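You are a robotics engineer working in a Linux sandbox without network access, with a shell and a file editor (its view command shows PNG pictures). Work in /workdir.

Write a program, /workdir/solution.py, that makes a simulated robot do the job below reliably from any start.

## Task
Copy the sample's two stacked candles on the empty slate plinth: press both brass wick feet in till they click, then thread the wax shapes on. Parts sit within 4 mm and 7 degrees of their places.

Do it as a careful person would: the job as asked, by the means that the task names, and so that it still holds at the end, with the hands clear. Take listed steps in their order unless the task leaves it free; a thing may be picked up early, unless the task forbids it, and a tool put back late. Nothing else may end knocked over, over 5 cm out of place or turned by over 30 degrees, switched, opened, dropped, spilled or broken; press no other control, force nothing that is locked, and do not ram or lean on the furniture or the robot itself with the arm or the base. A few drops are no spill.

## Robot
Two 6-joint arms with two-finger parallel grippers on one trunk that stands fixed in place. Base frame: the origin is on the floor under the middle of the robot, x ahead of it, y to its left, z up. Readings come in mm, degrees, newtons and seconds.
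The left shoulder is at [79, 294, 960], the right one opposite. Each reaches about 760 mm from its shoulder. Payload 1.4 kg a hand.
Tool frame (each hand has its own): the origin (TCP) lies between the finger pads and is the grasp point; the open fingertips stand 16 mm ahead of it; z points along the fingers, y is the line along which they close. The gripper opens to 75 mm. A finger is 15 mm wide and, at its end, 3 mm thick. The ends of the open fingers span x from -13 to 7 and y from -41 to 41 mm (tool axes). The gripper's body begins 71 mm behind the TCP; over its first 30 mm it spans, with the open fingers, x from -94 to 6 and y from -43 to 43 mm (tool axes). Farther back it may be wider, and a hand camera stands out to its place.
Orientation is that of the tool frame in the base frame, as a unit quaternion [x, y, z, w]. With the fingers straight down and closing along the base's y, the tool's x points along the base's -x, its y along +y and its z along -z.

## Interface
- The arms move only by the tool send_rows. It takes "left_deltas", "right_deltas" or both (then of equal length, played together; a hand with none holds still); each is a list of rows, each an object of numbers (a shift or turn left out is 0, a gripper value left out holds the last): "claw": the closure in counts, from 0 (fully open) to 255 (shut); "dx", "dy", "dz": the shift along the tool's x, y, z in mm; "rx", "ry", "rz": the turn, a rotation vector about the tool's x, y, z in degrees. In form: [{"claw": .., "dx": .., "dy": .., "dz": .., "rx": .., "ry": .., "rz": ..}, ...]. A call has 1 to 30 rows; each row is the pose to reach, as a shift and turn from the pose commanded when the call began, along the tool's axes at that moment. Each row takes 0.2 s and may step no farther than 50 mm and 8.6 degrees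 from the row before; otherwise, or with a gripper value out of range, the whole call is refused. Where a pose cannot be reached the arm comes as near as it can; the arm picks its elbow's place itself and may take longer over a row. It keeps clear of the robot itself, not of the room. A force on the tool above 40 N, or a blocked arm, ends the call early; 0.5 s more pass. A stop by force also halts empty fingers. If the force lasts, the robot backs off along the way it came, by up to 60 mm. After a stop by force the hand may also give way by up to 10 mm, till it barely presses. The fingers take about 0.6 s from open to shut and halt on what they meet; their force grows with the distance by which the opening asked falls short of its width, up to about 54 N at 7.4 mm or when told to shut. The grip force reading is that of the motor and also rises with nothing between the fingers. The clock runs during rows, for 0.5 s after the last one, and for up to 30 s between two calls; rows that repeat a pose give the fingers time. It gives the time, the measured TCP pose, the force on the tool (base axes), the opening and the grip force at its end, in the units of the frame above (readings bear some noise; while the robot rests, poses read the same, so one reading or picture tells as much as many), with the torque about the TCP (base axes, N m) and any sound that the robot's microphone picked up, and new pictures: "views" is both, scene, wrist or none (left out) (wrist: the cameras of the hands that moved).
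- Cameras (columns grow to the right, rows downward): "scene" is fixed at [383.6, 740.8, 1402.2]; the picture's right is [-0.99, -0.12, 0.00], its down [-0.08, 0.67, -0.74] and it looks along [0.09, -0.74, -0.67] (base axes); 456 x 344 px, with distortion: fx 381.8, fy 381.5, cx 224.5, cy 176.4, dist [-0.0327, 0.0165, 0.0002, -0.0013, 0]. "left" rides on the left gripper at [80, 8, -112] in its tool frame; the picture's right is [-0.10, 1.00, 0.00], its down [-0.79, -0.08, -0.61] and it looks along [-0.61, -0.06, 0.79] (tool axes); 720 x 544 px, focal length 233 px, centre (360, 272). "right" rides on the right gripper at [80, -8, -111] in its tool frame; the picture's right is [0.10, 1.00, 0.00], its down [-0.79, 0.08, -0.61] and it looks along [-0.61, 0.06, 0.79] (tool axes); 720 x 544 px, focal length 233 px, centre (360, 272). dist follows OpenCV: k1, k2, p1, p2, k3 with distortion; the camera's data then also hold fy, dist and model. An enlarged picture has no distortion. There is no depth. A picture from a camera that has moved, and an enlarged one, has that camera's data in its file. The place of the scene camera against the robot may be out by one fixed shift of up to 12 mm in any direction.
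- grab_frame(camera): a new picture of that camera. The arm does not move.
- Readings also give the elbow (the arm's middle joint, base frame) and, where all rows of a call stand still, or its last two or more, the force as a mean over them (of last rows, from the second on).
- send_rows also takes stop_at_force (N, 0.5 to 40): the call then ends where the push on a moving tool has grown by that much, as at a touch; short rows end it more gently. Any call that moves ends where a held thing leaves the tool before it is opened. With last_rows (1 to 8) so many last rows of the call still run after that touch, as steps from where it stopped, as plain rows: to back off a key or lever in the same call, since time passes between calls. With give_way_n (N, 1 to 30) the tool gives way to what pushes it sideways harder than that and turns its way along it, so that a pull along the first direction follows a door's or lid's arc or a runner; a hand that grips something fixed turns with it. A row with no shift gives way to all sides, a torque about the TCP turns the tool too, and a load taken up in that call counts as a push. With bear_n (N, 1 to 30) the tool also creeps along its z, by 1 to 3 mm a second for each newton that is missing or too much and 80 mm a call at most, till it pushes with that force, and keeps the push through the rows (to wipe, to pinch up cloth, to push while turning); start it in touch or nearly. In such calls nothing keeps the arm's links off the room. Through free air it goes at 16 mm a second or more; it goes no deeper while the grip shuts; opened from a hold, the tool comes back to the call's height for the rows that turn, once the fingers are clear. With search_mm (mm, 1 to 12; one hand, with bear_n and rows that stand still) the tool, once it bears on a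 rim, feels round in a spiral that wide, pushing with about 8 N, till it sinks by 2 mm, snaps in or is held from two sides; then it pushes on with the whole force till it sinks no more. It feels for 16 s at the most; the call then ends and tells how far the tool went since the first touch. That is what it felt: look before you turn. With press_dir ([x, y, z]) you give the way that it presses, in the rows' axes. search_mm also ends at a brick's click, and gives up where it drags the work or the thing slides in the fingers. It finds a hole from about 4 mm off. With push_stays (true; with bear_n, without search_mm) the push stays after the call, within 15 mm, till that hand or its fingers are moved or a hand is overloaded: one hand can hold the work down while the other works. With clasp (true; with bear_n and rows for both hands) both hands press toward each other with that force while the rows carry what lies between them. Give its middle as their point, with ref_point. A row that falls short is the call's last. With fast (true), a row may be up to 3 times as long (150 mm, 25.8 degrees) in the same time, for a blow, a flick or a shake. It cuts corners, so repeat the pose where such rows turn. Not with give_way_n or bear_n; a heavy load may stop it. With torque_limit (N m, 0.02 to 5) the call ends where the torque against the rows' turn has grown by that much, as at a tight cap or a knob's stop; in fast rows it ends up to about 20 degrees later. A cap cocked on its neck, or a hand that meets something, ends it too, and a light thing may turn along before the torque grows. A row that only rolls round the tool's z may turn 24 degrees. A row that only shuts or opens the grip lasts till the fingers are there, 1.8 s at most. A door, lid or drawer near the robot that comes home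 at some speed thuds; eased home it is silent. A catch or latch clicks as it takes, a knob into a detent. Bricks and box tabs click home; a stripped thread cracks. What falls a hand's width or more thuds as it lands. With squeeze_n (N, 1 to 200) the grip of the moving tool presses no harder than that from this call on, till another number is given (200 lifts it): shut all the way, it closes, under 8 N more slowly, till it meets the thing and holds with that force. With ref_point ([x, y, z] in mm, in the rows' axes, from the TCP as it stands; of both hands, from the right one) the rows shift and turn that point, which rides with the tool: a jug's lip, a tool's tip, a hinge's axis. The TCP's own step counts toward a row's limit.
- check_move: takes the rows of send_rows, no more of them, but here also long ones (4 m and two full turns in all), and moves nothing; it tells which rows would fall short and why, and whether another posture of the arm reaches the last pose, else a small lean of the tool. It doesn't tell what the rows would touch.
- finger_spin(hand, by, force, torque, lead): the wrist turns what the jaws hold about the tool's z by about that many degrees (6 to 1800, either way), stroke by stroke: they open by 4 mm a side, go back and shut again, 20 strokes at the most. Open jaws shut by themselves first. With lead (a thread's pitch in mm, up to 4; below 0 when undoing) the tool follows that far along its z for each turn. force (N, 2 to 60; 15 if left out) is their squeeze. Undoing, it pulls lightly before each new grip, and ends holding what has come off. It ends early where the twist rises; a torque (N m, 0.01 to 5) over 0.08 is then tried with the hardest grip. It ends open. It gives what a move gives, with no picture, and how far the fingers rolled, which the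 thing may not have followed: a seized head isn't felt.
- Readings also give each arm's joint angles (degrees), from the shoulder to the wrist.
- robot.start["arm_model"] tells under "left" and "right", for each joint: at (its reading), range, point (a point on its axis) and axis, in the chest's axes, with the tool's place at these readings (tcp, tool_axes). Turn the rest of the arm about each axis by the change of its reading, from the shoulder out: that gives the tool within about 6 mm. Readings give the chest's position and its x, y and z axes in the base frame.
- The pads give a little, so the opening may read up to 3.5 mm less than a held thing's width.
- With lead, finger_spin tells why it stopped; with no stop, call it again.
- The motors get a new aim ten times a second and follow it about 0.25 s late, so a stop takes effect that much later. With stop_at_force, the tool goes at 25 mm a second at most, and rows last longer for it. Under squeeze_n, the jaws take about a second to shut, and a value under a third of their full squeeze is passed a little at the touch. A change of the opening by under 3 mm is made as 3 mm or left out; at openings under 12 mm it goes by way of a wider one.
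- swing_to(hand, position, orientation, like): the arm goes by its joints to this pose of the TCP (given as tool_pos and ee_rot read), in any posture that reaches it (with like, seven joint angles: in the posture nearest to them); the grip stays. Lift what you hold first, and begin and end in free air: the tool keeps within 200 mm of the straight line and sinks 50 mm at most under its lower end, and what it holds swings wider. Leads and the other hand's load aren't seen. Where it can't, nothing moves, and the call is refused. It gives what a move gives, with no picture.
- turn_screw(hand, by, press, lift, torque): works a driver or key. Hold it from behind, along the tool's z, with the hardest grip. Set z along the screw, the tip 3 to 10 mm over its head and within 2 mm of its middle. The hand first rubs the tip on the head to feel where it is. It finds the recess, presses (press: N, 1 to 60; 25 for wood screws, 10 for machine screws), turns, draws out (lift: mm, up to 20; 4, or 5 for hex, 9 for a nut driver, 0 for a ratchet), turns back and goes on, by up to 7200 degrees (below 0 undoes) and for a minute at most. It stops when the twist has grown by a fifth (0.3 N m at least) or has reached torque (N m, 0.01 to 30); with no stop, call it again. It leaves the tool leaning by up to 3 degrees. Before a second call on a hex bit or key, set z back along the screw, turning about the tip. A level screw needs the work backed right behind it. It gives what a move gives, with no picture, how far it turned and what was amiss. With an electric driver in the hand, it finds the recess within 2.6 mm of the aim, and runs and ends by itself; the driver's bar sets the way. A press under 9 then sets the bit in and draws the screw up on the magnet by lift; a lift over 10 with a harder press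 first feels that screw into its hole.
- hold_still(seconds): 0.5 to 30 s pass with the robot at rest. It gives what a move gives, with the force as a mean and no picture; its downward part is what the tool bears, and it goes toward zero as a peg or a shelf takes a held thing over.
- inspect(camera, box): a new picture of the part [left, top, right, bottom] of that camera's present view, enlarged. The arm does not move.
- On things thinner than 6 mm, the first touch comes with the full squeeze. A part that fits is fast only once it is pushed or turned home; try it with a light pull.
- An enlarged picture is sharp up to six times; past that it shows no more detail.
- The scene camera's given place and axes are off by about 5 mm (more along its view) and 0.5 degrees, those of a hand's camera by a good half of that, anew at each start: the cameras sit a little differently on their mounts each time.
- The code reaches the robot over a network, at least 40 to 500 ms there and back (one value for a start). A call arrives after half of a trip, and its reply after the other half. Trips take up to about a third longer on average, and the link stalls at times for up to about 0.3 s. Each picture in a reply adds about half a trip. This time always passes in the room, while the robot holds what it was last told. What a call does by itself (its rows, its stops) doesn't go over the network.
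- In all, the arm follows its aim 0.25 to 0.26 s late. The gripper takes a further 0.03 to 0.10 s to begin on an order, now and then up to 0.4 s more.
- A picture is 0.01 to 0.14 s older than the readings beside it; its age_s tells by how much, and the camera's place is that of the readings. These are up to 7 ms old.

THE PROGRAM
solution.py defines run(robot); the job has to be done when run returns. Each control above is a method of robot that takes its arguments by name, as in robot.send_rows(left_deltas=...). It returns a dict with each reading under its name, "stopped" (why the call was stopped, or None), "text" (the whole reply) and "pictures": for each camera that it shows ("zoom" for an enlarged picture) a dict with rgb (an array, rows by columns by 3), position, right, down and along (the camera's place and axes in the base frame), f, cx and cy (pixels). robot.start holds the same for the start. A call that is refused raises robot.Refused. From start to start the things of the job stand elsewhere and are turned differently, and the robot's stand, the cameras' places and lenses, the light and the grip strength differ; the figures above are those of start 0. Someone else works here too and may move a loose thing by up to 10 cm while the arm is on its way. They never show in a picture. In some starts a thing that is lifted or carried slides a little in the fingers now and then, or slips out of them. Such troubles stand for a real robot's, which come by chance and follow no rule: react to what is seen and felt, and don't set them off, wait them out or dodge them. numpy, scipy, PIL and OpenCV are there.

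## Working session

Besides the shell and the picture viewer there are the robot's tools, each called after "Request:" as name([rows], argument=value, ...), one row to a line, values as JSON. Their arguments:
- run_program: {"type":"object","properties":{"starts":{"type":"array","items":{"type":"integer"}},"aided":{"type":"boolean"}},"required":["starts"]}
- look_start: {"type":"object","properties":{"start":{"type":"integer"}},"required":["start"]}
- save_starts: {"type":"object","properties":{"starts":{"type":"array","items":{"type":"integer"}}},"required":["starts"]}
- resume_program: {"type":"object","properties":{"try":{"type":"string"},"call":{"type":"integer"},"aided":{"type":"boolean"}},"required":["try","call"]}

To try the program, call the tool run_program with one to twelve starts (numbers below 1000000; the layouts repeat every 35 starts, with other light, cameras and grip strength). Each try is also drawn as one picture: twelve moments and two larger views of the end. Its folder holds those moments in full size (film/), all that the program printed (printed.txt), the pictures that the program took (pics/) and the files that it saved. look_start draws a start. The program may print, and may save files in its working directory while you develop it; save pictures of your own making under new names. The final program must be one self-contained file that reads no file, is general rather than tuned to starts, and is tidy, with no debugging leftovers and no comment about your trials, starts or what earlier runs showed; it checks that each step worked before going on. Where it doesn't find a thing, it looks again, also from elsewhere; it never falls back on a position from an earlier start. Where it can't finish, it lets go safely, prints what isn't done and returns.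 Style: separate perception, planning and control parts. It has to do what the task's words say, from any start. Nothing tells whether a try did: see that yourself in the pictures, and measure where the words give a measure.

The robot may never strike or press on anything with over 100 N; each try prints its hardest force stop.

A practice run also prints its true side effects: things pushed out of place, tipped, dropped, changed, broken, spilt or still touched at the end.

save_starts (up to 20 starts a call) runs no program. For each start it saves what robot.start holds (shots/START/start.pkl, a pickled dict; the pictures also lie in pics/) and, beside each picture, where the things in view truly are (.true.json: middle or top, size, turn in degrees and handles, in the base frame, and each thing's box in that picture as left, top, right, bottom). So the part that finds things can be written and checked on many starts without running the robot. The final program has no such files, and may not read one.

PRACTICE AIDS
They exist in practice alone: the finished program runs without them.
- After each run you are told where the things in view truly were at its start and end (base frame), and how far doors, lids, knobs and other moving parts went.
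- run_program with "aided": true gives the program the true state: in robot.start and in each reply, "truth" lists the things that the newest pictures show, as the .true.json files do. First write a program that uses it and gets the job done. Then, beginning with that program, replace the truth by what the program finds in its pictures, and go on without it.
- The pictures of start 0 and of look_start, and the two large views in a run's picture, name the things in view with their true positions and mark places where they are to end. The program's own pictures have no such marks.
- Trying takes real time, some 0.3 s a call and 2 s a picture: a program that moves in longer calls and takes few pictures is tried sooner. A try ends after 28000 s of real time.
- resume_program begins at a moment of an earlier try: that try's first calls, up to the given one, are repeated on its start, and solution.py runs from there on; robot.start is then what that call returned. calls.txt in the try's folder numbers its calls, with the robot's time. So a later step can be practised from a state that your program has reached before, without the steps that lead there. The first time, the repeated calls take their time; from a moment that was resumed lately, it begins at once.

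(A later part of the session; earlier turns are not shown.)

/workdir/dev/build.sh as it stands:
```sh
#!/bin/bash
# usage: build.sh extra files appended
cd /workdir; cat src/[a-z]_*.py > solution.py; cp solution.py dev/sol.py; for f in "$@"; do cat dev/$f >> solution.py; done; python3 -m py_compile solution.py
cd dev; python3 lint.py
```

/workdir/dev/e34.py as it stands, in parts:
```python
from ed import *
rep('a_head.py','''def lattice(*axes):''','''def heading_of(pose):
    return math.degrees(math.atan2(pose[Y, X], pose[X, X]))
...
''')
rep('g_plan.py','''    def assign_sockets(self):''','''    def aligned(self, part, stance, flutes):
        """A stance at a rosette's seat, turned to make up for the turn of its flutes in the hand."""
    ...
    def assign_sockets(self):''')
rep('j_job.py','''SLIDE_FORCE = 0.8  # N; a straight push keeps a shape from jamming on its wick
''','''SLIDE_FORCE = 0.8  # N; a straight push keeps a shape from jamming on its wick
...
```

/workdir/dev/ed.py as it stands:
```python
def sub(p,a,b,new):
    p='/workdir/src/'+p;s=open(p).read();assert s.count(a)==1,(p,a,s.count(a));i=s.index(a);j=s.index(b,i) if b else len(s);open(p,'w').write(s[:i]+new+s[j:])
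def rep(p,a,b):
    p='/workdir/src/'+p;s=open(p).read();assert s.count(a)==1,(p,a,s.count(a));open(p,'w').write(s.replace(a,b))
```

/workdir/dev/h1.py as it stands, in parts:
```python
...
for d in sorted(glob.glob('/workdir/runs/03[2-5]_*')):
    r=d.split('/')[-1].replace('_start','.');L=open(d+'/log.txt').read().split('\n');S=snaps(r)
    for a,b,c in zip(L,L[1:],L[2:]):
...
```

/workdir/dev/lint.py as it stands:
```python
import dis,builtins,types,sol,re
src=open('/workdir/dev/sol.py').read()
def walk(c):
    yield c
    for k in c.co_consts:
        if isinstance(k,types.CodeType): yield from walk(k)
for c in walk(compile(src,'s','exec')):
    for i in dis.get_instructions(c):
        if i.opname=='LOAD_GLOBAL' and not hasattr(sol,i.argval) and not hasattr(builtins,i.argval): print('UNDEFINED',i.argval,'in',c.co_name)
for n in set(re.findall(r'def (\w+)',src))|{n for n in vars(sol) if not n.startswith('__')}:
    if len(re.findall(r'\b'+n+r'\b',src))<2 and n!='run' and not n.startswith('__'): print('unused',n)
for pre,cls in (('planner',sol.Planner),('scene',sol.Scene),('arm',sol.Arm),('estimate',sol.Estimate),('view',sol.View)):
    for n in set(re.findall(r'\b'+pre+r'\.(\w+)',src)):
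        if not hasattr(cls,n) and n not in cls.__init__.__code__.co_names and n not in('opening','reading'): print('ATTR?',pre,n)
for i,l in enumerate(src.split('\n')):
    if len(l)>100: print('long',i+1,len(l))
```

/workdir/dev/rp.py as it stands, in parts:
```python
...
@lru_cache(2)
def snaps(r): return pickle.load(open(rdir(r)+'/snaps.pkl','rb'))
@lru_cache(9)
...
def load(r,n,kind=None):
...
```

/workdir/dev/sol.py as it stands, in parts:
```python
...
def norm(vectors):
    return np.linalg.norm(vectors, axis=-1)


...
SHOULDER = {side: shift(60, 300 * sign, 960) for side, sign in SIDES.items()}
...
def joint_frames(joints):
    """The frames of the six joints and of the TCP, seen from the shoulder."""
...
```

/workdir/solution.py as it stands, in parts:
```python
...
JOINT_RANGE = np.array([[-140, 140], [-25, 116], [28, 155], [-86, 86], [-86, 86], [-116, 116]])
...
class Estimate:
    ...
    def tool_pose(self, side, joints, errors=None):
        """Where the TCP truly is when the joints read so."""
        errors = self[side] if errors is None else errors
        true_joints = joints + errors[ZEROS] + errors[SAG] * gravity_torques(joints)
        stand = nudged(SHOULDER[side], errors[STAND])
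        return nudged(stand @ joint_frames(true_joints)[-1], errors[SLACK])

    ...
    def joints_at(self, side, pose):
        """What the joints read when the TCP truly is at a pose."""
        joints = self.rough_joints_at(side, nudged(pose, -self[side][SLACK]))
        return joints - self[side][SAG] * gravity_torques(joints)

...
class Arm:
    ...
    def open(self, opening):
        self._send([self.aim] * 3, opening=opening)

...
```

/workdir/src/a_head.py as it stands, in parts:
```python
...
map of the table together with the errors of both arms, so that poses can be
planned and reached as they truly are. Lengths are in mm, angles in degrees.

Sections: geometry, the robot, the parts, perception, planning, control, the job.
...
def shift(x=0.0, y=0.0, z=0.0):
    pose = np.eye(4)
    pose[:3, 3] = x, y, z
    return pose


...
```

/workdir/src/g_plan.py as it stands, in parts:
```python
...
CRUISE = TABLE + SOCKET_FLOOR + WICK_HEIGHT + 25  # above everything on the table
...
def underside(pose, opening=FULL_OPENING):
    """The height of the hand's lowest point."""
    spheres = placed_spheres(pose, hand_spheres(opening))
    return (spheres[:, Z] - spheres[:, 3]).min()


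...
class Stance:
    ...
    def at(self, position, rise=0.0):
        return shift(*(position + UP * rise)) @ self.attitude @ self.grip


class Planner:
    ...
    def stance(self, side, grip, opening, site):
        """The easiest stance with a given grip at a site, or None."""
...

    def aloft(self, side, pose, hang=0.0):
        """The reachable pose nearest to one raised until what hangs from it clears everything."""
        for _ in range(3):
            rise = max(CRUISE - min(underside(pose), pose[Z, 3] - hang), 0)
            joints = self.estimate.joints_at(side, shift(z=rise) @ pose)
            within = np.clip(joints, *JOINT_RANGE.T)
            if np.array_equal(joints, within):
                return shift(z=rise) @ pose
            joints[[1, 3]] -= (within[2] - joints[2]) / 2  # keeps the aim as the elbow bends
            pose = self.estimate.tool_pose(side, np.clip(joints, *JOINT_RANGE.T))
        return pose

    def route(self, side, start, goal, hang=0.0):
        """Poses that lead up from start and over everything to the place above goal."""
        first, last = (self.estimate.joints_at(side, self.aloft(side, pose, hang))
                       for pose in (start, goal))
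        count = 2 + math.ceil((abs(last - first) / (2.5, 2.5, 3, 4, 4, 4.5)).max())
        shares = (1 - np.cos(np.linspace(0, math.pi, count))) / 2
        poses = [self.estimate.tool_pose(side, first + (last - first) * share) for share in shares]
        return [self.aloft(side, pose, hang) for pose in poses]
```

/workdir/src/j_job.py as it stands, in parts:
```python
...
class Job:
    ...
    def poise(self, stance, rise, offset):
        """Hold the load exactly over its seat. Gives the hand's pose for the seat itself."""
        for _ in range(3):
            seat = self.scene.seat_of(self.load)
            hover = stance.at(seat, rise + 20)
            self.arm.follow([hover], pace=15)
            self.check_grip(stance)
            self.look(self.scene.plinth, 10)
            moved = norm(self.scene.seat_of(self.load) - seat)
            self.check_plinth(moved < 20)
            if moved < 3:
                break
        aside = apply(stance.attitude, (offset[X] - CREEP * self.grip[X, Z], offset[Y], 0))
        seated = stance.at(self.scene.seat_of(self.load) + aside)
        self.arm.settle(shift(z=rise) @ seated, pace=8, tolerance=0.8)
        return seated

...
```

```bash
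cd /workdir && cp -r src src_035 && cd dev && python3 - <<'EOF'
from ed import *
sub('g_plan.py','''    def aloft(self, side, pose, hang=0.0):''','''    def route(self''','''    def reachable(self, side, pose):
        """The pose nearest to a given one at which the joints are within their range."""
        joints = self.estimate.joints_at(side, pose)
        within = np.clip(joints, *JOINT_RANGE.T)
        if np.array_equal(joints, within):
            return pose
        joints[[1, 3]] -= (within[2] - joints[2]) / 2  # keeps the aim as the elbow bends
        return self.estimate.tool_pose(side, np.clip(joints, *JOINT_RANGE.T))

    def aloft(self, side, pose, hang=0.0):
        """A reachable pose raised until the hand and what hangs from it clear everything."""
        for _ in range(3):
            rise = max(CRUISE - min(underside(pose), pose[Z, 3] - hang), 0)
            pose = self.reachable(side, shift(z=rise) @ pose)
        return pose

''')
rep('j_job.py','''            hover = stance.at(seat, rise + 20)
''','''            hover = self.planner.reachable(stance.side, stance.at(seat, rise + 20))
''')
rep('a_head.py','''planned and reached as they truly are. Lengths are in mm, angles in degrees.
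''','''planned and reached as they truly are. The order of the shapes is read from the
sample; both wicks are pressed in, and the shapes are then threaded on from the
bottom up. Lengths are in mm, angles in degrees.
''')
EOF
./build.sh; cd ..; wc -l solution.py; grep -n -E "open\(|pickle|truth|import |print\(" solution.py; md5sum solution.py; head -12 solution.py; tail -62 solution.py
```

```text
2208 solution.py
12:import math
13:from contextlib import suppress
14:from dataclasses import dataclass, replace
15:from functools import cache, cached_property
16:from itertools import islice, product
17:from operator import itemgetter
19:import cv2
20:import numpy as np
21:from scipy.linalg import solve_triangular
22:from scipy.ndimage import gaussian_filter1d, maximum_filter1d
23:from scipy.spatial.transform import Rotation
1766:    def open(self, opening):
1998:        self.arm.open(open_width(part))
2102:            self.arm.open(open_width(wick))
2142:        self.arm.open(FULL_OPENING)
2166:                print(f"Trying again: {setback}.")
2178:        print(f"The {part.name} may not be turned as in the sample.")
2206:        print(f"Not done, as {reason}. Not in place: {', '.join(left)}.")
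8e41fa7a7ad7353f8641d82beaff8d37  solution.py
"""Copy the sample's two stacked candles onto the empty slate plinth.

The hand cameras find the parts by colour and outline. One Kalman filter keeps the
map of the table together with the errors of both arms, so that poses can be
planned and reached as they truly are. The order of the shapes is read from the
sample; both wicks are pressed in, and the shapes are then threaded on from the
bottom up. Lengths are in mm, angles in degrees.

Sections: geometry, the robot, the parts, perception, planning, control, the job.
"""

import math
            try:
                self.recover()
                for thing in (self.scene.plinth, part, *self.scene.wicks, *self.scene.wax):
                    self.find(thing)
                self.refasten()
                if part.state == "mounted":
                    return
                fallen = part.state == "fallen"
                stance, stop = self.planner.next_move(part)
                self.take(part, stance)
                if fallen:
                    self.recover()
                elif stop is not None:
                    self.put_down(stop, self.stance_at(self.planner.table_site(part, stop)))
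                elif part.shape is FOOT:
                    self.press_in(part)
                else:
                    self.thread(part)
            except Setback as setback:
                print(f"Trying again: {setback}.")
        raise Unfinished(f"the {part.name} could not be brought to its place")

    def align(self, part):
        """See that a mounted rosette's flutes lie as in the sample, and turn it if they don't."""
        for _ in range(TWISTS):
            with suppress(Setback):
                error = self.misturn(part)
                if abs(error) < FLUTE_TOLERANCE:
                    return
                self.twist(part, -error)
            self.mount(part)
        print(f"The {part.name} may not be turned as in the sample.")

    def work(self):
        self.survey()
        self.study(self.scene.sample)
        self.study(self.scene.plinth)
        for wick in self.scene.wicks:
            self.find(wick)
        self.planner.assign_sockets()
        for part in self.scene.wicks + sorted(self.scene.wax, key=lambda part: part.seat[Z]):
            self.mount(part)
            if part.shape is ROSETTE:
                self.align(part)

    def withdraw(self):
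        """Put down what the hand may still hold, and bring it clear."""
        for _ in range(3):
            with suppress(Setback, Unfinished):
                self.recover()
                return self.park()


def run(robot):
    job = Job(robot)
    try:
        job.work()
    except (Setback, Unfinished) as reason:
        left = [part.name for part in job.scene.wicks + job.scene.wax if part.state != "mounted"]
        print(f"Not done, as {reason}. Not in place: {', '.join(left)}.")
    finally:
        job.withdraw()
```

Request:
run_program(starts=[200,201,202,203,204,205,206,207,208,209,210,211], aided=false)

```text
start 200: the program ran to its end; ended at 779 s after 435 calls; force stops 0; side effects: none; picture: runs/036_start200/film.png
truly, at the start (base frame, mm): empty slate plinth middle [309.0, -12.0, 750.0], turned -140.0 degrees; red wax disc middle [467.0, -146.0, 748.0], turned 91.0 degrees; cream wax rosette middle [379.0, 148.0, 749.0], turned -75.0 degrees; green wax saucer middle [548.0, -87.0, 751.0], turned -85.0 degrees; yellow wax disc middle [253.0, 310.0, 748.0], turned 72.0 degrees; pink wax rosette middle [305.0, -186.0, 749.0], turned -105.0 degrees; blue wax cone middle [454.0, -58.0, 753.0], turned 19.0 degrees; teal wax disc middle [522.0, 202.0, 748.0], turned 124.0 degrees; orange wax ball middle [436.0, -331.0, 755.0], turned -33.0 degrees; purple wax rosette middle [387.0, -198.0, 749.0], turned -118.0 degrees; cream wax saucer middle [549.0, -3.0, 751.0], turned -96.0 degrees; red wax ball middle [309.0, -273.0, 755.0], turned 76.0 degrees; footed wick middle [355.0, 229.0, 811.0], turned -92.0 degrees; footed wick middle [258.0, -376.0, 811.0], turned -39.0 degrees
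truly, at the end (base frame, mm): empty slate plinth middle [309.0, -13.0, 750.0], turned -140.0 degrees; red wax disc middle [348.0, 21.0, 777.0], turned 81.0 degrees; cream wax rosette middle [349.0, 21.0, 794.0], turned -7.0 degrees; green wax saucer middle [349.0, 20.0, 814.0], turned -55.0 degrees; yellow wax disc middle [350.0, 21.0, 833.0], turned 102.0 degrees; pink wax rosette middle [348.0, 21.0, 850.0], turned -163.0 degrees; blue wax cone middle [348.0, 21.0, 872.0], turned 38.0 degrees; teal wax disc middle [268.0, -46.0, 777.0], turned -156.0 degrees; orange wax ball middle [269.0, -46.0, 800.0], turned -53.0 degrees; purple wax rosette middle [269.0, -45.0, 824.0], turned 174.0 degrees; cream wax saucer middle [268.0, -46.0, 844.0], turned -66.0 degrees; red wax ball middle [269.0, -45.0, 870.0], turned 176.0 degrees; footed wick middle [349.0, 21.0, 826.0], turned -43.0 degrees; footed wick middle [269.0, -46.0, 826.0], turned -3.0 degrees

start 201: the program ran to its end; ended at 850 s after 440 calls; force stops 0; side effects: none; picture: runs/036_start201/film.png
truly, at the start (base frame, mm): empty slate plinth middle [444.0, -168.0, 750.0], turned -2.0 degrees; red wax disc middle [582.0, -310.0, 748.0], turned -168.0 degrees; cream wax rosette middle [344.0, 36.0, 749.0], turned -85.0 degrees; green wax saucer middle [563.0, -526.0, 751.0], turned -143.0 degrees; yellow wax disc middle [557.0, 179.0, 748.0], turned -155.0 degrees; pink wax rosette middle [344.0, -290.0, 749.0], turned -96.0 degrees; blue wax cone middle [413.0, -45.0, 753.0], turned 64.0 degrees; teal wax disc middle [611.0, -3.0, 748.0], turned 28.0 degrees; orange wax ball middle [447.0, -436.0, 755.0], turned -55.0 degrees; purple wax rosette middle [474.0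, -283.0, 749.0], turned -62.0 degrees; cream wax saucer middle [428.0, 266.0, 751.0], turned 96.0 degrees; red wax ball middle [520.0, -403.0, 755.0], turned -154.0 degrees; footed wick middle [374.0, 171.0, 811.0], turned 83.0 degrees; footed wick middle [598.0, -228.0, 811.0], turned -116.0 degrees
truly, at the end (base frame, mm): empty slate plinth middle [444.0, -168.0, 750.0], turned -2.0 degrees; red wax disc middle [391.0, -166.0, 777.0], turned -168.0 degrees; cream wax rosette middle [391.0, -166.0, 794.0], turned 65.0 degrees; green wax saucer middle [391.0, -166.0, 814.0], turned -133.0 degrees; yellow wax disc middle [391.0, -166.0, 833.0], turned 165.0 degrees; pink wax rosette middle [391.0, -167.0, 850.0], turned -24.0 degrees; blue wax cone middle [392.0, -167.0, 872.0], turned 43.0 degrees; teal wax disc middle [495.0, -171.0, 777.0], turned 128.0 degrees; orange wax ball middle [495.0, -170.0, 800.0], turned -67.0 degrees; purple wax rosette middle [495.0, -169.0, 824.0], turned -92.0 degrees; cream wax saucer middle [495.0, -170.0, 844.0], turned 120.0 degrees; red wax ball middle [496.0, -170.0, 870.0], turned -124.0 degrees; footed wick middle [392.0, -167.0, 826.0], turned -37.0 degrees; footed wick middle [496.0, -170.0, 826.0], turned -154.0 degrees

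start 202: the program ran to its end; ended at 1009 s after 518 calls; force stops 0; side effects: sc red ball on the floor; picture: runs/036_start202/film.png
truly, at the start (base frame, mm): empty slate plinth middle [371.0, 34.0, 750.0], turned -177.0 degrees; red wax disc middle [577.0, -161.0, 748.0], turned -103.0 degrees; cream wax rosette middle [345.0, 198.0, 749.0], turned -63.0 degrees; green wax saucer middle [440.0, -423.0, 751.0], turned 98.0 degrees; yellow wax disc middle [435.0, 189.0, 748.0], turned 132.0 degrees; pink wax rosette middle [344.0, -82.0, 749.0], turned -69.0 degrees; blue wax cone middle [282.0, 299.0, 753.0], turned -96.0 degrees; teal wax disc middle [471.0, 294.0, 748.0], turned 80.0 degrees; orange wax ball middle [489.0, -277.0, 755.0], turned 57.0 degrees; purple wax rosette middle [416.0, -95.0, 749.0], turned -93.0 degrees; cream wax saucer middle [560.0, 0.0, 751.0], turned 71.0 degrees; red wax ball middle [292.0, -166.0, 755.0], turned 82.0 degrees; footed wick middle [494.0, -74.0, 811.0], turned 10.0 degrees; footed wick middle [404.0, -177.0, 811.0], turned -169.0 degrees; finished sample middle [676.0, 217.0, 818.0], turned -74.0 degrees
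truly, at the end (base frame, mm): empty slate plinth middle [371.0, 34.0, 750.0], turned -177.0 degrees; red wax disc middle [424.0, 36.0, 777.0], turned 58.0 degrees; cream wax rosette middle [423.0, 37.0, 794.0], turned 24.0 degrees; green wax saucer middle [422.0, 36.0, 814.0], turned 128.0 degrees; yellow wax disc middle [424.0, 37.0, 833.0], turned 122.0 degrees; pink wax rosette middle [423.0, 36.0, 850.0], turned -44.0 degrees; blue wax cone middle [282.0, 299.0, 753.0], turned -96.0 degrees; teal wax disc middle [319.0, 30.0, 777.0], turned -101.0 degrees; orange wax ball middle [319.0, 30.0, 800.0], turned 136.0 degrees; purple wax rosette middle [319.0, 30.0, 824.0], turned -41.0 degrees; cream wax saucer middle [319.0, 30.0, 844.0], turned 132.0 degrees; red wax ball middle [344.0, 71.0, 15.0], turned 63.0 degrees; footed wick middle [423.0, 37.0, 826.0], turned 10.0 degrees; footed wick middle [319.0, 31.0, 826.0], turned -144.0 degrees
Trying again: stopped in row 6 (right hand): the held thing left the tool; the commanded pose is now the measured one.
Trying again: stopped in row 10 (left hand): the held thing left the tool; the commanded pose is now the measured one.
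Trying again: stopped in row 5 (left hand): the held thing left the tool; the commanded pose is now the measured one.
Not done, as the red ball is nowhere to be seen. Not in place: red ball, blue cone.

start 203: the program ran to its end; ended at 913 s after 453 calls; force stops 0; side effects: none; picture: runs/036_start203/film.png
truly, at the start (base frame, mm): empty slate plinth middle [480.0, 160.0, 750.0], turned -178.0 degrees; red wax disc middle [491.0, -304.0, 748.0], turned -97.0 degrees; cream wax rosette middle [402.0, 294.0, 749.0], turned -75.0 degrees; green wax saucer middle [381.0, 39.0, 751.0], turned 66.0 degrees; yellow wax disc middle [645.0, 186.0, 748.0], turned -4.0 degrees; pink wax rosette middle [320.0, -105.0, 749.0], turned -70.0 degrees; blue wax cone middle [569.0, 365.0, 753.0], turned 110.0 degrees; teal wax disc middle [397.0, 425.0, 748.0], turned -97.0 degrees; orange wax ball middle [584.0, -50.0, 755.0], turned 103.0 degrees; purple wax rosette middle [418.0, -134.0, 749.0], turned -74.0 degrees; cream wax saucer middle [475.0, -23.0, 751.0], turned 38.0 degrees; red wax ball middle [489.0, -115.0, 755.0], turned -32.0 degrees; footed wick middle [298.0, 113.0, 811.0], turned -148.0 degrees; footed wick middle [370.0, -214.0, 811.0], turned 75.0 degrees
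truly, at the end (base frame, mm): empty slate plinth middle [480.0, 160.0, 750.0], turned -178.0 degrees; red wax disc middle [532.0, 163.0, 777.0], turned -29.0 degrees; cream wax rosette middle [532.0, 162.0, 794.0], turned 25.0 degrees; green wax saucer middle [532.0, 163.0, 814.0], turned -94.0 degrees; yellow wax disc middle [532.0, 163.0, 833.0], turned -5.0 degrees; pink wax rosette middle [532.0, 162.0, 850.0], turned -42.0 degrees; blue wax cone middle [532.0, 162.0, 872.0], turned 90.0 degrees; teal wax disc middle [428.0, 158.0, 777.0], turned 133.0 degrees; orange wax ball middle [428.0, 158.0, 800.0], turned 143.0 degrees; purple wax rosette middle [428.0, 158.0, 824.0], turned -66.0 degrees; cream wax saucer middle [428.0, 159.0, 844.0], turned 58.0 degrees; red wax ball middle [428.0, 157.0, 870.0], turned -12.0 degrees; footed wick middle [532.0, 163.0, 826.0], turned 50.0 degrees; footed wick middle [428.0, 158.0, 826.0], turned 55.0 degrees
Trying again: the purple rosette is not where it was.

start 204: the program ran to its end; ended at 801 s after 453 calls; force stops 0; side effects: none; picture: runs/036_start204/film.png
truly, at the start (base frame, mm): empty slate plinth middle [431.0, -92.0, 750.0], turned 85.0 degrees; red wax disc middle [377.0, -535.0, 748.0], turned 63.0 degrees; cream wax rosette middle [346.0, 117.0, 749.0], turned -68.0 degrees; green wax saucer middle [560.0, -231.0, 751.0], turned 116.0 degrees; yellow wax disc middle [362.0, 255.0, 748.0], turned 59.0 degrees; pink wax rosette middle [367.0, -246.0, 749.0], turned -70.0 degrees; blue wax cone middle [639.0, 130.0, 753.0], turned 90.0 degrees; teal wax disc middle [323.0, 0.0, 748.0], turned -32.0 degrees; orange wax ball middle [589.0, -404.0, 755.0], turned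 70.0 degrees; purple wax rosette middle [475.0, -256.0, 749.0], turned -76.0 degrees; cream wax saucer middle [564.0, -44.0, 751.0], turned 30.0 degrees; red wax ball middle [390.0, -320.0, 755.0], turned -143.0 degrees; footed wick middle [480.0, 178.0, 811.0], turned -34.0 degrees; footed wick middle [548.0, 65.0, 811.0], turned -61.0 degrees
truly, at the end (base frame, mm): empty slate plinth middle [431.0, -92.0, 750.0], turned 85.0 degrees; red wax disc middle [427.0, -143.0, 777.0], turned 63.0 degrees; cream wax rosette middle [427.0, -144.0, 794.0], turned -95.0 degrees; green wax saucer middle [426.0, -144.0, 814.0], turned 136.0 degrees; yellow wax disc middle [426.0, -144.0, 833.0], turned 49.0 degrees; pink wax rosette middle [426.0, -143.0, 850.0], turned 18.0 degrees; blue wax cone middle [427.0, -144.0, 872.0], turned 40.0 degrees; teal wax disc middle [435.0, -40.0, 777.0], turned 71.0 degrees; orange wax ball middle [435.0, -40.0, 800.0], turned -39.0 degrees; purple wax rosette middle [435.0, -40.0, 824.0], turned -5.0 degrees; cream wax saucer middle [435.0, -40.0, 844.0], turned 9.0 degrees; red wax ball middle [435.0, -40.0, 870.0], turned -112.0 degrees; footed wick middle [436.0, -40.0, 826.0], turned -64.0 degrees; footed wick middle [427.0, -143.0, 826.0], turned -91.0 degrees
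Trying again: the purple rosette is not where it was.

start 205: the program ran to its end; ended at 811 s after 467 calls; force stops 0; side effects: none; picture: runs/036_start205/film.png
truly, at the start (base frame, mm): empty slate plinth middle [296.0, 209.0, 750.0], turned -179.0 degrees; red wax disc middle [260.0, -232.0, 748.0], turned 169.0 degrees; cream wax rosette middle [272.0, 322.0, 749.0], turned -104.0 degrees; green wax saucer middle [458.0, -305.0, 751.0], turned -133.0 degrees; yellow wax disc middle [205.0, 449.0, 748.0], turned 84.0 degrees; pink wax rosette middle [252.0, 9.0, 749.0], turned -107.0 degrees; blue wax cone middle [383.0, 310.0, 753.0], turned -73.0 degrees; teal wax disc middle [508.0, 65.0, 748.0], turned -164.0 degrees; orange wax ball middle [546.0, -172.0, 755.0], turned 82.0 degrees; purple wax rosette middle [379.0, -81.0, 749.0], turned -113.0 degrees; cream wax saucer middle [309.0, 412.0, 751.0], turned 17.0 degrees; red wax ball middle [269.0, -143.0, 755.0], turned 100.0 degrees; footed wick middle [376.0, 94.0, 811.0], turned 25.0 degrees; footed wick middle [538.0, -41.0, 811.0], turned -106.0 degrees; finished sample middle [660.0, 263.0, 818.0], turned -106.0 degrees; sample sign middle [671.0, -82.0, 766.0], turned -128.0 degrees
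truly, at the end (base frame, mm): empty slate plinth middle [296.0, 209.0, 750.0], turned -179.0 degrees; red wax disc middle [347.0, 210.0, 777.0], turned 180.0 degrees; cream wax rosette middle [348.0, 210.0, 794.0], turned -112.0 degrees; green wax saucer middle [347.0, 209.0, 814.0], turned -43.0 degrees; yellow wax disc middle [347.0, 209.0, 833.0], turned 133.0 degrees; pink wax rosette middle [347.0, 209.0, 850.0], turned -22.0 degrees; blue wax cone middle [348.0, 209.0, 872.0], turned -93.0 degrees; teal wax disc middle [244.0, 207.0, 777.0], turned 46.0 degrees; orange wax ball middle [244.0, 208.0, 800.0], turned 162.0 degrees; purple wax rosette middle [243.0, 208.0, 824.0], turned -67.0 degrees; cream wax saucer middle [244.0, 208.0, 844.0], turned -72.0 degrees; red wax ball middle [243.0, 208.0, 870.0], turned 51.0 degrees; footed wick middle [348.0, 210.0, 826.0], turned 45.0 degrees; footed wick middle [244.0, 208.0, 826.0], turned 73.0 degrees
Trying again: the cream saucer is not where it was.
Trying again: the red ball is not where it was.

start 206: the program ran to its end; ended at 240 s after 107 calls; force stops 0; side effects: none; picture: runs/036_start206/film.png
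truly, at the start (base frame, mm): empty slate plinth middle [590.0, 28.0, 750.0], turned -22.0 degrees; red wax disc middle [609.0, -420.0, 748.0], turned -48.0 degrees; cream wax rosette middle [383.0, 120.0, 749.0], turned -97.0 degrees; green wax saucer middle [500.0, -445.0, 751.0], turned 147.0 degrees; yellow wax disc middle [392.0, 250.0, 748.0], turned 165.0 degrees; pink wax rosette middle [414.0, -247.0, 749.0], turned -101.0 degrees; blue wax cone middle [380.0, -8.0, 753.0], turned 77.0 degrees; teal wax disc middle [636.0, 339.0, 748.0], turned -6.0 degrees; orange wax ball middle [486.0, -128.0, 755.0], turned -7.0 degrees; purple wax rosette middle [522.0, -196.0, 749.0], turned -85.0 degrees; cream wax saucer middle [518.0, 260.0, 751.0], turned 177.0 degrees; red wax ball middle [416.0, -149.0, 755.0], turned -100.0 degrees; footed wick middle [673.0, 190.0, 811.0], turned -169.0 degrees; footed wick middle [662.0, -130.0, 811.0], turned -99.0 degrees
truly, at the end (base frame, mm): empty slate plinth middle [588.0, 30.0, 750.0], turned -22.0 degrees; red wax disc middle [609.0, -420.0, 748.0], turned -48.0 degrees; cream wax rosette middle [383.0, 120.0, 749.0], turned -97.0 degrees; green wax saucer middle [500.0, -445.0, 751.0], turned 147.0 degrees; yellow wax disc middle [392.0, 250.0, 748.0], turned 165.0 degrees; pink wax rosette middle [414.0, -247.0, 749.0], turned -101.0 degrees; blue wax cone middle [380.0, -8.0, 753.0], turned 77.0 degrees; teal wax disc middle [636.0, 339.0, 748.0], turned -6.0 degrees; orange wax ball middle [486.0, -128.0, 755.0], turned -7.0 degrees; purple wax rosette middle [522.0, -196.0, 749.0], turned -85.0 degrees; cream wax saucer middle [518.0, 260.0, 751.0], turned 177.0 degrees; red wax ball middle [416.0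, -149.0, 755.0], turned -100.0 degrees; footed wick middle [447.0, 93.0, 806.0], turned -170.0 degrees; footed wick middle [636.0, 10.0, 826.0], turned -88.0 degrees
Trying again: stopped in row 12 (left hand): the held thing left the tool; the commanded pose is now the measured one.
Trying again: the footed wick is not where it was.
Not done, as no hand can bring the footed wick to its place. Not in place: footed wick, red disc, yellow disc, teal disc, cream rosette, pink rosette, purple rosette, green saucer, cream saucer, orange ball, red ball, blue cone.

start 207: the program ran to its end; ended at 799 s after 439 calls; force stops 0; side effects: none; picture: runs/036_start207/film.png
truly, at the start (base frame, mm): empty slate plinth middle [429.0, 38.0, 750.0], turned -93.0 degrees; red wax disc middle [324.0, 34.0, 748.0], turned 78.0 degrees; cream wax rosette middle [379.0, 212.0, 749.0], turned -90.0 degrees; green wax saucer middle [532.0, 36.0, 751.0], turned -166.0 degrees; yellow wax disc middle [438.0, 334.0, 748.0], turned 155.0 degrees; pink wax rosette middle [293.0, -105.0, 749.0], turned -55.0 degrees; blue wax cone middle [572.0, 163.0, 753.0], turned 9.0 degrees; teal wax disc middle [494.0, 461.0, 748.0], turned -80.0 degrees; orange wax ball middle [327.0, -197.0, 755.0], turned -99.0 degrees; purple wax rosette middle [494.0, -141.0, 749.0], turned -79.0 degrees; cream wax saucer middle [493.0, 231.0, 751.0], turned -65.0 degrees; red wax ball middle [406.0, -214.0, 755.0], turned 31.0 degrees; footed wick middle [307.0, 169.0, 811.0], turned -157.0 degrees; footed wick middle [539.0, -42.0, 811.0], turned -79.0 degrees; sample sign middle [689.0, -95.0, 766.0], turned -100.0 degrees
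truly, at the end (base frame, mm): empty slate plinth middle [428.0, 39.0, 750.0], turned -92.0 degrees; red wax disc middle [431.0, 91.0, 777.0], turned -122.0 degrees; cream wax rosette middle [431.0, 91.0, 794.0], turned -25.0 degrees; green wax saucer middle [430.0, 90.0, 814.0], turned -167.0 degrees; yellow wax disc middle [431.0, 90.0, 833.0], turned 133.0 degrees; pink wax rosette middle [431.0, 90.0, 850.0], turned 43.0 degrees; blue wax cone middle [429.0, 91.0, 872.0], turned 46.0 degrees; teal wax disc middle [426.0, -14.0, 777.0], turned 180.0 degrees; orange wax ball middle [426.0, -13.0, 800.0], turned -49.0 degrees; purple wax rosette middle [425.0, -14.0, 824.0], turned -70.0 degrees; cream wax saucer middle [426.0, -14.0, 844.0], turned -94.0 degrees; red wax ball middle [425.0, -13.0, 870.0], turned 61.0 degrees; footed wick middle [430.0, 91.0, 826.0], turned -155.0 degrees; footed wick middle [426.0, -13.0, 826.0], turned -69.0 degrees

start 208: the program ran to its end; ended at 979 s after 445 calls; force stops 0; side effects: none; picture: runs/036_start208/film.png
truly, at the start (base frame, mm): empty slate plinth middle [371.0, 63.0, 750.0], turned -28.0 degrees; red wax disc middle [278.0, -178.0, 748.0], turned 4.0 degrees; cream wax rosette middle [242.0, 207.0, 749.0], turned -130.0 degrees; green wax saucer middle [329.0, -263.0, 751.0], turned 96.0 degrees; yellow wax disc middle [428.0, 326.0, 748.0], turned -47.0 degrees; pink wax rosette middle [294.0, -91.0, 749.0], turned -73.0 degrees; blue wax cone middle [373.0, 230.0, 753.0], turned 124.0 degrees; teal wax disc middle [545.0, 187.0, 748.0], turned -97.0 degrees; orange wax ball middle [540.0, -59.0, 755.0], turned -58.0 degrees; purple wax rosette middle [375.0, -92.0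, 749.0], turned -79.0 degrees; cream wax saucer middle [534.0, 76.0, 751.0], turned -87.0 degrees; red wax ball middle [297.0, -357.0, 755.0], turned 120.0 degrees; footed wick middle [295.0, 417.0, 811.0], turned 134.0 degrees; footed wick middle [448.0, -90.0, 811.0], turned 153.0 degrees; finished sample middle [666.0, 113.0, 818.0], turned -88.0 degrees
truly, at the end (base frame, mm): empty slate plinth middle [371.0, 63.0, 750.0], turned -28.0 degrees; red wax disc middle [325.0, 87.0, 777.0], turned 84.0 degrees; cream wax rosette middle [325.0, 87.0, 794.0], turned 84.0 degrees; green wax saucer middle [325.0, 88.0, 814.0], turned -114.0 degrees; yellow wax disc middle [325.0, 87.0, 833.0], turned -168.0 degrees; pink wax rosette middle [325.0, 89.0, 850.0], turned -74.0 degrees; blue wax cone middle [325.0, 87.0, 872.0], turned 94.0 degrees; teal wax disc middle [416.0, 39.0, 777.0], turned -85.0 degrees; orange wax ball middle [417.0, 38.0, 800.0], turned -49.0 degrees; purple wax rosette middle [416.0, 38.0, 824.0], turned -50.0 degrees; cream wax saucer middle [416.0, 38.0, 844.0], turned -108.0 degrees; red wax ball middle [417.0, 38.0, 870.0], turned 60.0 degrees; footed wick middle [326.0, 88.0, 826.0], turned 34.0 degrees; footed wick middle [417.0, 38.0, 826.0], turned 157.0 degrees
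Trying again: the teal disc is not where it was.

start 209: the program ran to its end; ended at 840 s after 487 calls; force stops 0; side effects: none; picture: runs/036_start209/film.png
truly, at the start (base frame, mm): empty slate plinth middle [463.0, -130.0, 750.0], turned 161.0 degrees; red wax disc middle [549.0, -547.0, 748.0], turned 68.0 degrees; cream wax rosette middle [453.0, 63.0, 749.0], turned -68.0 degrees; green wax saucer middle [698.0, -234.0, 751.0], turned 46.0 degrees; yellow wax disc middle [611.0, 180.0, 748.0], turned -91.0 degrees; pink wax rosette middle [420.0, -282.0, 749.0], turned -108.0 degrees; blue wax cone middle [548.0, 318.0, 753.0], turned -30.0 degrees; teal wax disc middle [688.0, 18.0, 748.0], turned -38.0 degrees; orange wax ball middle [513.0, -284.0, 755.0], turned 111.0 degrees; purple wax rosette middle [582.0, -271.0, 749.0], turned -99.0 degrees; cream wax saucer middle [544.0, 32.0, 751.0], turned 60.0 degrees; red wax ball middle [685.0, -397.0, 755.0], turned -70.0 degrees; footed wick middle [423.0, 223.0, 811.0], turned -7.0 degrees; footed wick middle [669.0, -67.0, 811.0], turned -8.0 degrees
truly, at the end (base frame, mm): empty slate plinth middle [463.0, -130.0, 750.0], turned 161.0 degrees; red wax disc middle [512.0, -148.0, 777.0], turned 117.0 degrees; cream wax rosette middle [512.0, -147.0, 794.0], turned -132.0 degrees; green wax saucer middle [512.0, -147.0, 814.0], turned 116.0 degrees; yellow wax disc middle [512.0, -147.0, 833.0], turned -56.0 degrees; pink wax rosette middle [512.0, -147.0, 850.0], turned -86.0 degrees; blue wax cone middle [512.0, -146.0, 872.0], turned -70.0 degrees; teal wax disc middle [414.0, -112.0, 777.0], turned -75.0 degrees; orange wax ball middle [414.0, -113.0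, 800.0], turned 86.0 degrees; purple wax rosette middle [413.0, -113.0, 824.0], turned -131.0 degrees; cream wax saucer middle [413.0, -112.0, 844.0], turned 40.0 degrees; red wax ball middle [414.0, -112.0, 870.0], turned -100.0 degrees; footed wick middle [414.0, -113.0, 826.0], turned -113.0 degrees; footed wick middle [512.0, -147.0, 826.0], turned 23.0 degrees
Trying again: stopped in row 5 (right hand): the held thing left the tool; the commanded pose is now the measured one.
Trying again: the yellow disc is not where it was.

start 210: the program ran to its end; ended at 1021 s after 530 calls; force stops 0; side effects: none; picture: runs/036_start210/film.png
truly, at the start (base frame, mm): empty slate plinth middle [480.0, 70.0, 750.0], turned -90.0 degrees; red wax disc middle [510.0, -368.0, 748.0], turned -58.0 degrees; cream wax rosette middle [375.0, 274.0, 749.0], turned -124.0 degrees; green wax saucer middle [348.0, -302.0, 751.0], turned 148.0 degrees; yellow wax disc middle [494.0, 371.0, 748.0], turned 165.0 degrees; pink wax rosette middle [354.0, -57.0, 749.0], turned -65.0 degrees; blue wax cone middle [557.0, 274.0, 753.0], turned 159.0 degrees; teal wax disc middle [375.0, 75.0, 748.0], turned 88.0 degrees; orange wax ball middle [541.0, -153.0, 755.0], turned -56.0 degrees; purple wax rosette middle [588.0, -78.0, 749.0], turned -62.0 degrees; cream wax saucer middle [481.0, 240.0, 751.0], turned -34.0 degrees; red wax ball middle [470.0, -203.0, 755.0], turned 51.0 degrees; footed wick middle [673.0, 313.0, 811.0], turned 148.0 degrees; footed wick middle [673.0, -1.0, 811.0], turned -89.0 degrees
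truly, at the end (base frame, mm): empty slate plinth middle [480.0, 70.0, 750.0], turned -90.0 degrees; red wax disc middle [479.0, 122.0, 777.0], turned -68.0 degrees; cream wax rosette middle [481.0, 122.0, 794.0], turned -23.0 degrees; green wax saucer middle [480.0, 121.0, 814.0], turned 58.0 degrees; yellow wax disc middle [480.0, 123.0, 833.0], turned 150.0 degrees; pink wax rosette middle [481.0, 122.0, 850.0], turned -45.0 degrees; blue wax cone middle [480.0, 123.0, 872.0], turned 142.0 degrees; teal wax disc middle [481.0, 18.0, 777.0], turned -148.0 degrees; orange wax ball middle [480.0, 18.0, 800.0], turned -40.0 degrees; purple wax rosette middle [479.0, 18.0, 824.0], turned -45.0 degrees; cream wax saucer middle [479.0, 18.0, 844.0], turned -35.0 degrees; red wax ball middle [479.0, 18.0, 870.0], turned 72.0 degrees; footed wick middle [480.0, 122.0, 826.0], turned 132.0 degrees; footed wick middle [480.0, 18.0, 826.0], turned -75.0 degrees
Trying again: stopped in row 8 (left hand): the held thing left the tool; the commanded pose is now the measured one.
Trying again: stopped in row 5 (right hand): the held thing left the tool; the commanded pose is now the measured one.

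start 211: the program ran to its end; ended at 1035 s after 565 calls; force stops 0; side effects: none; picture: runs/036_start211/film.png
truly, at the start (base frame, mm): empty slate plinth middle [574.0, 110.0, 750.0], turned -96.0 degrees; red wax disc middle [531.0, -231.0, 748.0], turned 147.0 degrees; cream wax rosette middle [432.0, 260.0, 749.0], turned -64.0 degrees; green wax saucer middle [414.0, 76.0, 751.0], turned 114.0 degrees; yellow wax disc middle [599.0, 529.0, 748.0], turned -172.0 degrees; pink wax rosette middle [386.0, -45.0, 749.0], turned -117.0 degrees; blue wax cone middle [424.0, 373.0, 753.0], turned 64.0 degrees; teal wax disc middle [560.0, 400.0, 748.0], turned -36.0 degrees; orange wax ball middle [600.0, -45.0, 755.0], turned 7.0 degrees; purple wax rosette middle [467.0, -92.0, 749.0], turned -117.0 degrees; cream wax saucer middle [335.0, 36.0, 751.0], turned 102.0 degrees; red wax ball middle [674.0, -48.0, 755.0], turned -43.0 degrees; footed wick middle [421.0, 534.0, 811.0], turned -58.0 degrees; footed wick middle [390.0, -345.0, 811.0], turned 151.0 degrees
truly, at the end (base frame, mm): empty slate plinth middle [574.0, 110.0, 750.0], turned -96.0 degrees; red wax disc middle [579.0, 162.0, 777.0], turned 177.0 degrees; cream wax rosette middle [579.0, 162.0, 794.0], turned -28.0 degrees; green wax saucer middle [579.0, 161.0, 814.0], turned 165.0 degrees; yellow wax disc middle [579.0, 162.0, 833.0], turned 147.0 degrees; pink wax rosette middle [580.0, 161.0, 850.0], turned -74.0 degrees; blue wax cone middle [580.0, 161.0, 872.0], turned 15.0 degrees; teal wax disc middle [567.0, 59.0, 777.0], turned -16.0 degrees; orange wax ball middle [568.0, 59.0, 800.0], turned -10.0 degrees; purple wax rosette middle [567.0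, 58.0, 824.0], turned -96.0 degrees; cream wax saucer middle [567.0, 58.0, 844.0], turned 1.0 degrees; red wax ball middle [568.0, 58.0, 870.0], turned -33.0 degrees; footed wick middle [580.0, 162.0, 826.0], turned -91.0 degrees; footed wick middle [568.0, 59.0, 826.0], turned -97.0 degrees
Trying again: something holds the hand back.
```

View /workdir/runs/036_start206/film.png

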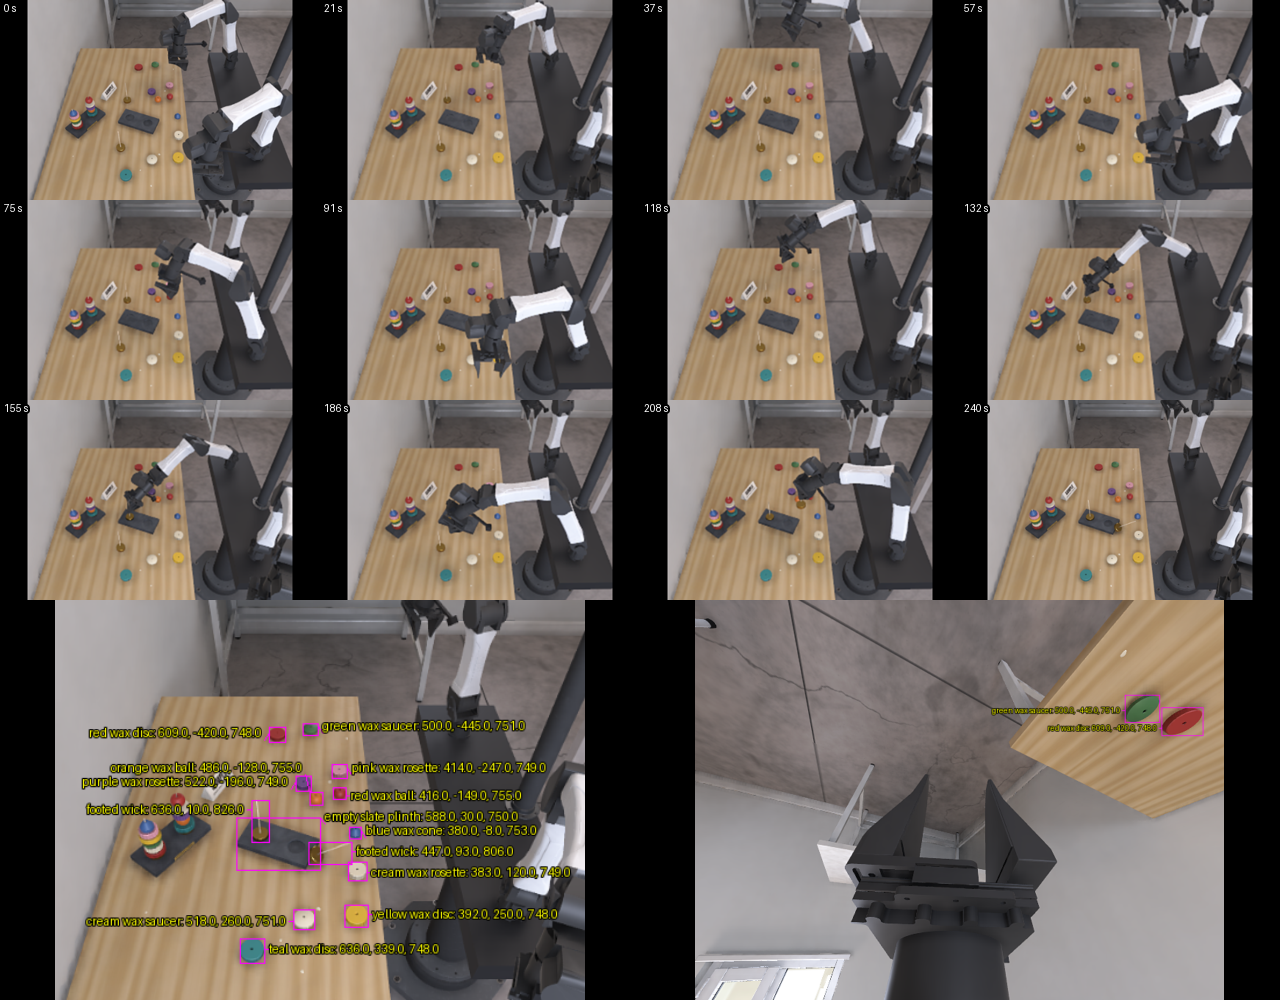

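```bash
cd /workdir/runs; ls 036_start206/film 036_start202/film; ls 036_start206/pics/*.png | wc -l; tail -32 036_start206/calls.txt | tr '\n' ';'; ls 036_start206/pics/*.png | tail -12 | xargs -n1 basename | tr '\n' ' '
```

```text
036_start202/film:
00_0s.png
01_43s.png
02_81s.png
03_119s.png
04_170s.png
05_239s.png
06_332s.png
07_464s.png
08_649s.png
09_759s.png
10_892s.png
11_1009s.png

036_start206/film:
00_0s.png
01_21s.png
02_37s.png
03_57s.png
04_75s.png
05_91s.png
06_118s.png
07_132s.png
08_155s.png
09_186s.png
10_208s.png
11_240s.png
40
76 179.6 s send_rows;77 186.3 s send_rows;78 187.8 s send_rows;79 187.9 s inspect;80 191.3 s send_rows;81 192.5 s send_rows;82 194.1 s send_rows;83 194.2 s inspect;84 195.5 s send_rows;85 196.3 s send_rows;86 197.1 s send_rows;87 198.5 s send_rows;88 199.7 s send_rows;89 200.4 s send_rows;90 202.0 s send_rows;91 208.4 s send_rows;92 208.6 s inspect;93 208.7 s inspect;94 211.7 s send_rows;95 214.7 s send_rows;96 215.5 s send_rows;97 217.1 s send_rows;98 217.2 s inspect;99 217.5 s inspect;100 223.4 s send_rows;101 223.5 s inspect;102 223.8 s inspect;103 228.6 s send_rows;104 228.7 s inspect;105 229.0 s inspect;106 237.1 s send_rows;107 240.1 s send_rows;094_zoom.png 096_zoom.png 103_zoom.png 107_zoom.png 118_zoom.png 119_zoom.png 124_zoom.png 125_zoom.png 128_zoom.png 129_zoom.png 131_zoom.png 132_zoom.png 
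```

```bash
cd /workdir; cp solution.py solution_036.py; python3 - <<'EOF'
import glob,os,json,cv2,numpy as np
d='/workdir/runs/036_start202'
C=[l.split() for l in open(d+'/calls.txt')]
ns=[int(c[0]) for c in C if 'inspect' in c];fs=sorted(glob.glob(d+'/pics/*_zoom.png'),key=lambda f:int(os.path.basename(f).split('_')[0]))
for n,f in list(zip(ns,fs))[-48:-30]:
    j=json.load(open(f[:-4]+'.json'));print(n,C[n-1][1],os.path.basename(f),np.round(j.get('position',j.get('pos'))),round(j.get('f',j.get('fx',0))))
im=cv2.imread(d+'/film.png');cv2.imwrite('/workdir/a.png',im[600:,:640])
EOF
```

```text
379 671.4 425_zoom.png [ 327.   72. 1038.] 1084
384 693.0 431_zoom.png [ 375. -276.  960.] 233
388 698.3 435_zoom.png [ 376. -202.  814.] 778
398 710.8 445_zoom.png [ 393. -181.  962.] 1122
399 710.9 446_zoom.png [ 393. -181.  962.] 484
400 711.1 447_zoom.png [ 393. -181.  962.] 927
403 715.0 450_zoom.png [ 428. -109.  962.] 1122
404 715.1 451_zoom.png [ 428. -109.  962.] 367
416 731.8 464_zoom.png [ 429. -110.  943.] 480
417 732.1 465_zoom.png [ 429. -110.  943.] 839
422 755.7 470_zoom.png [ 198.  -76. 1035.] 233
426 760.4 475_zoom.png [ 207. -102.  894.] 886
436 773.5 485_zoom.png [ 196.  -71. 1045.] 233
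441 796.1 490_zoom.png [ 204. -148. 1047.] 233
443 801.1 493_zoom.png [ 288. -220. 1042.] 233
446 808.8 496_zoom.png [ 146.  -72. 1018.] 233
450 825.4 500_zoom.png [ 223.  411. 1116.] 233
452 831.5 502_zoom.png [ 177.  138. 1116.] 233
```

View /workdir/a.png

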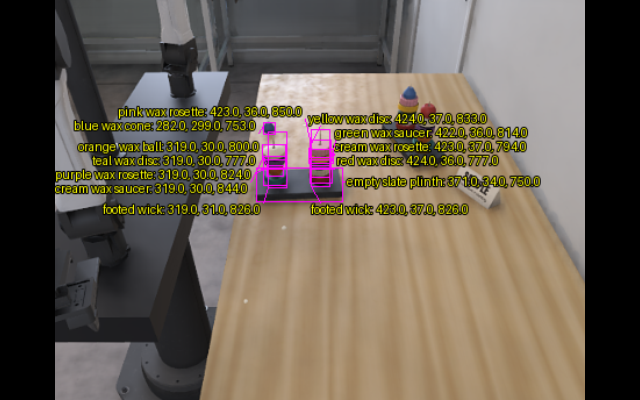

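```bash
cd /workdir; python3 - <<'EOF'
import glob,os,json,cv2,numpy as np
d='/workdir/runs/036_start202/pics/'
ims=[cv2.resize(cv2.imread(d+f'{n}_zoom.png'),(560,423),interpolation=cv2.INTER_AREA) for n in (470,485)]
cv2.imwrite('/workdir/a.png',np.hstack(ims))
for n in (470,475,485):
    j=json.load(open(d+f'{n}_zoom.json'));R=np.array([j['right'],j['down'],j['along']]).T;M=np.array([[-0.10,1,0],[-0.79,-0.08,-0.61],[-0.61,-0.06,0.79]]).T
    T=R@np.linalg.inv(M);print(n,np.round(np.array(j['position'])-T@[80,8,-112]),np.round(T[:,2],2))
EOF
sed -n 427,436p runs/036_start202/calls.txt | tr '\n' ';'
```

```text
470 [ 282. -136.  943.] [ 0.19 -0.12 -0.98]
475 [ 292. -162.  803.] [ 0.19 -0.12 -0.98]
485 [ 279. -129.  952.] [ 0.18 -0.1  -0.98]
427 761.6 s send_rows;428 762.4 s send_rows;429 763.8 s send_rows;430 766.0 s send_rows;431 766.8 s send_rows;432 768.3 s send_rows;433 771.0 s send_rows;434 771.8 s send_rows;435 773.4 s send_rows;436 773.5 s inspect;
```

View /workdir/a.png

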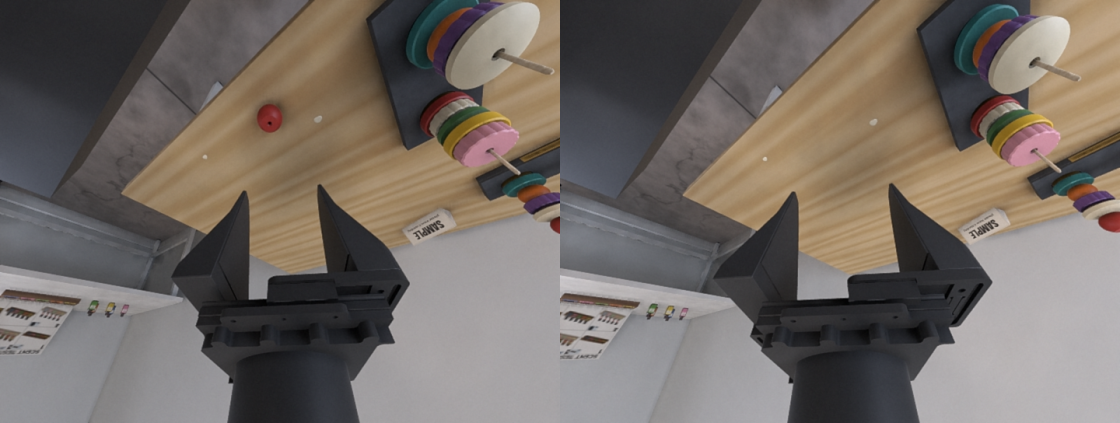

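```bash
cd /workdir/dev; cat > s1.py <<'EOF'
from rp import *
import re
out=[]
for d in sorted(glob.glob('/workdir/runs/0[23]*')):
    if not os.path.exists(d+'/log.txt') or not os.path.exists(d+'/snaps.pkl'): continue
    L=open(d+'/log.txt').read().split('\n');r=d.split('/')[-1].replace('_start','.')
    if not any('left the tool' in l for l in L): continue
    S=snaps(r);name=None
    for i,l in enumerate(L):
        if '==  ' in l: name=l.split('==  ')[1]
        if 'SETBACK stopped' in l and 'left the tool' in l:
            n=int(l.split()[0]);ks=sorted(k for k in S if k[0]>n)
            if not ks: continue
            s=S[ks[0]];tcp=(SHOULDER[s['side']]@joint_frames(s['joints'])[-1])[:3,3]
            T=[t for k in ks[:25] for t in S[k]['truth'] or [] if t['name'].replace(' wax','')==name]
            if not T: continue
            t=min(T[:2],key=lambda t:norm(t['centre'][:2]-tcp[:2])) if 'wick' in name else T[0]
            out.append((name.split()[1],round(norm(t['centre'][:2]-tcp[:2])),t['tilt']))
for sh in sorted({o[0] for o in out}): print(sh,' '.join(f'{o[1]}/{o[2]}' for o in sorted(out) if o[0]==sh))
EOF
python3 s1.py; ./build.sh w.py
```

```text
ball 4/64 11/0 32/0 38/70 41/70 70/180 97/57 106/70 133/123 264/0
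cone 7/0 21/0 22/0 22/0
disc 8/0 8/0 14/0 14/0 15/0 17/0 37/0 38/0 43/0 69/180 71/0
rosette 1/0 7/0 9/0 9/0 24/0 27/0 28/0 36/0 38/0 40/0 51/180 53/0 95/180 108/180
saucer 3/0 11/0 11/180 28/180 37/0 75/180 173/0
wick 10/0 13/0 101/90
```

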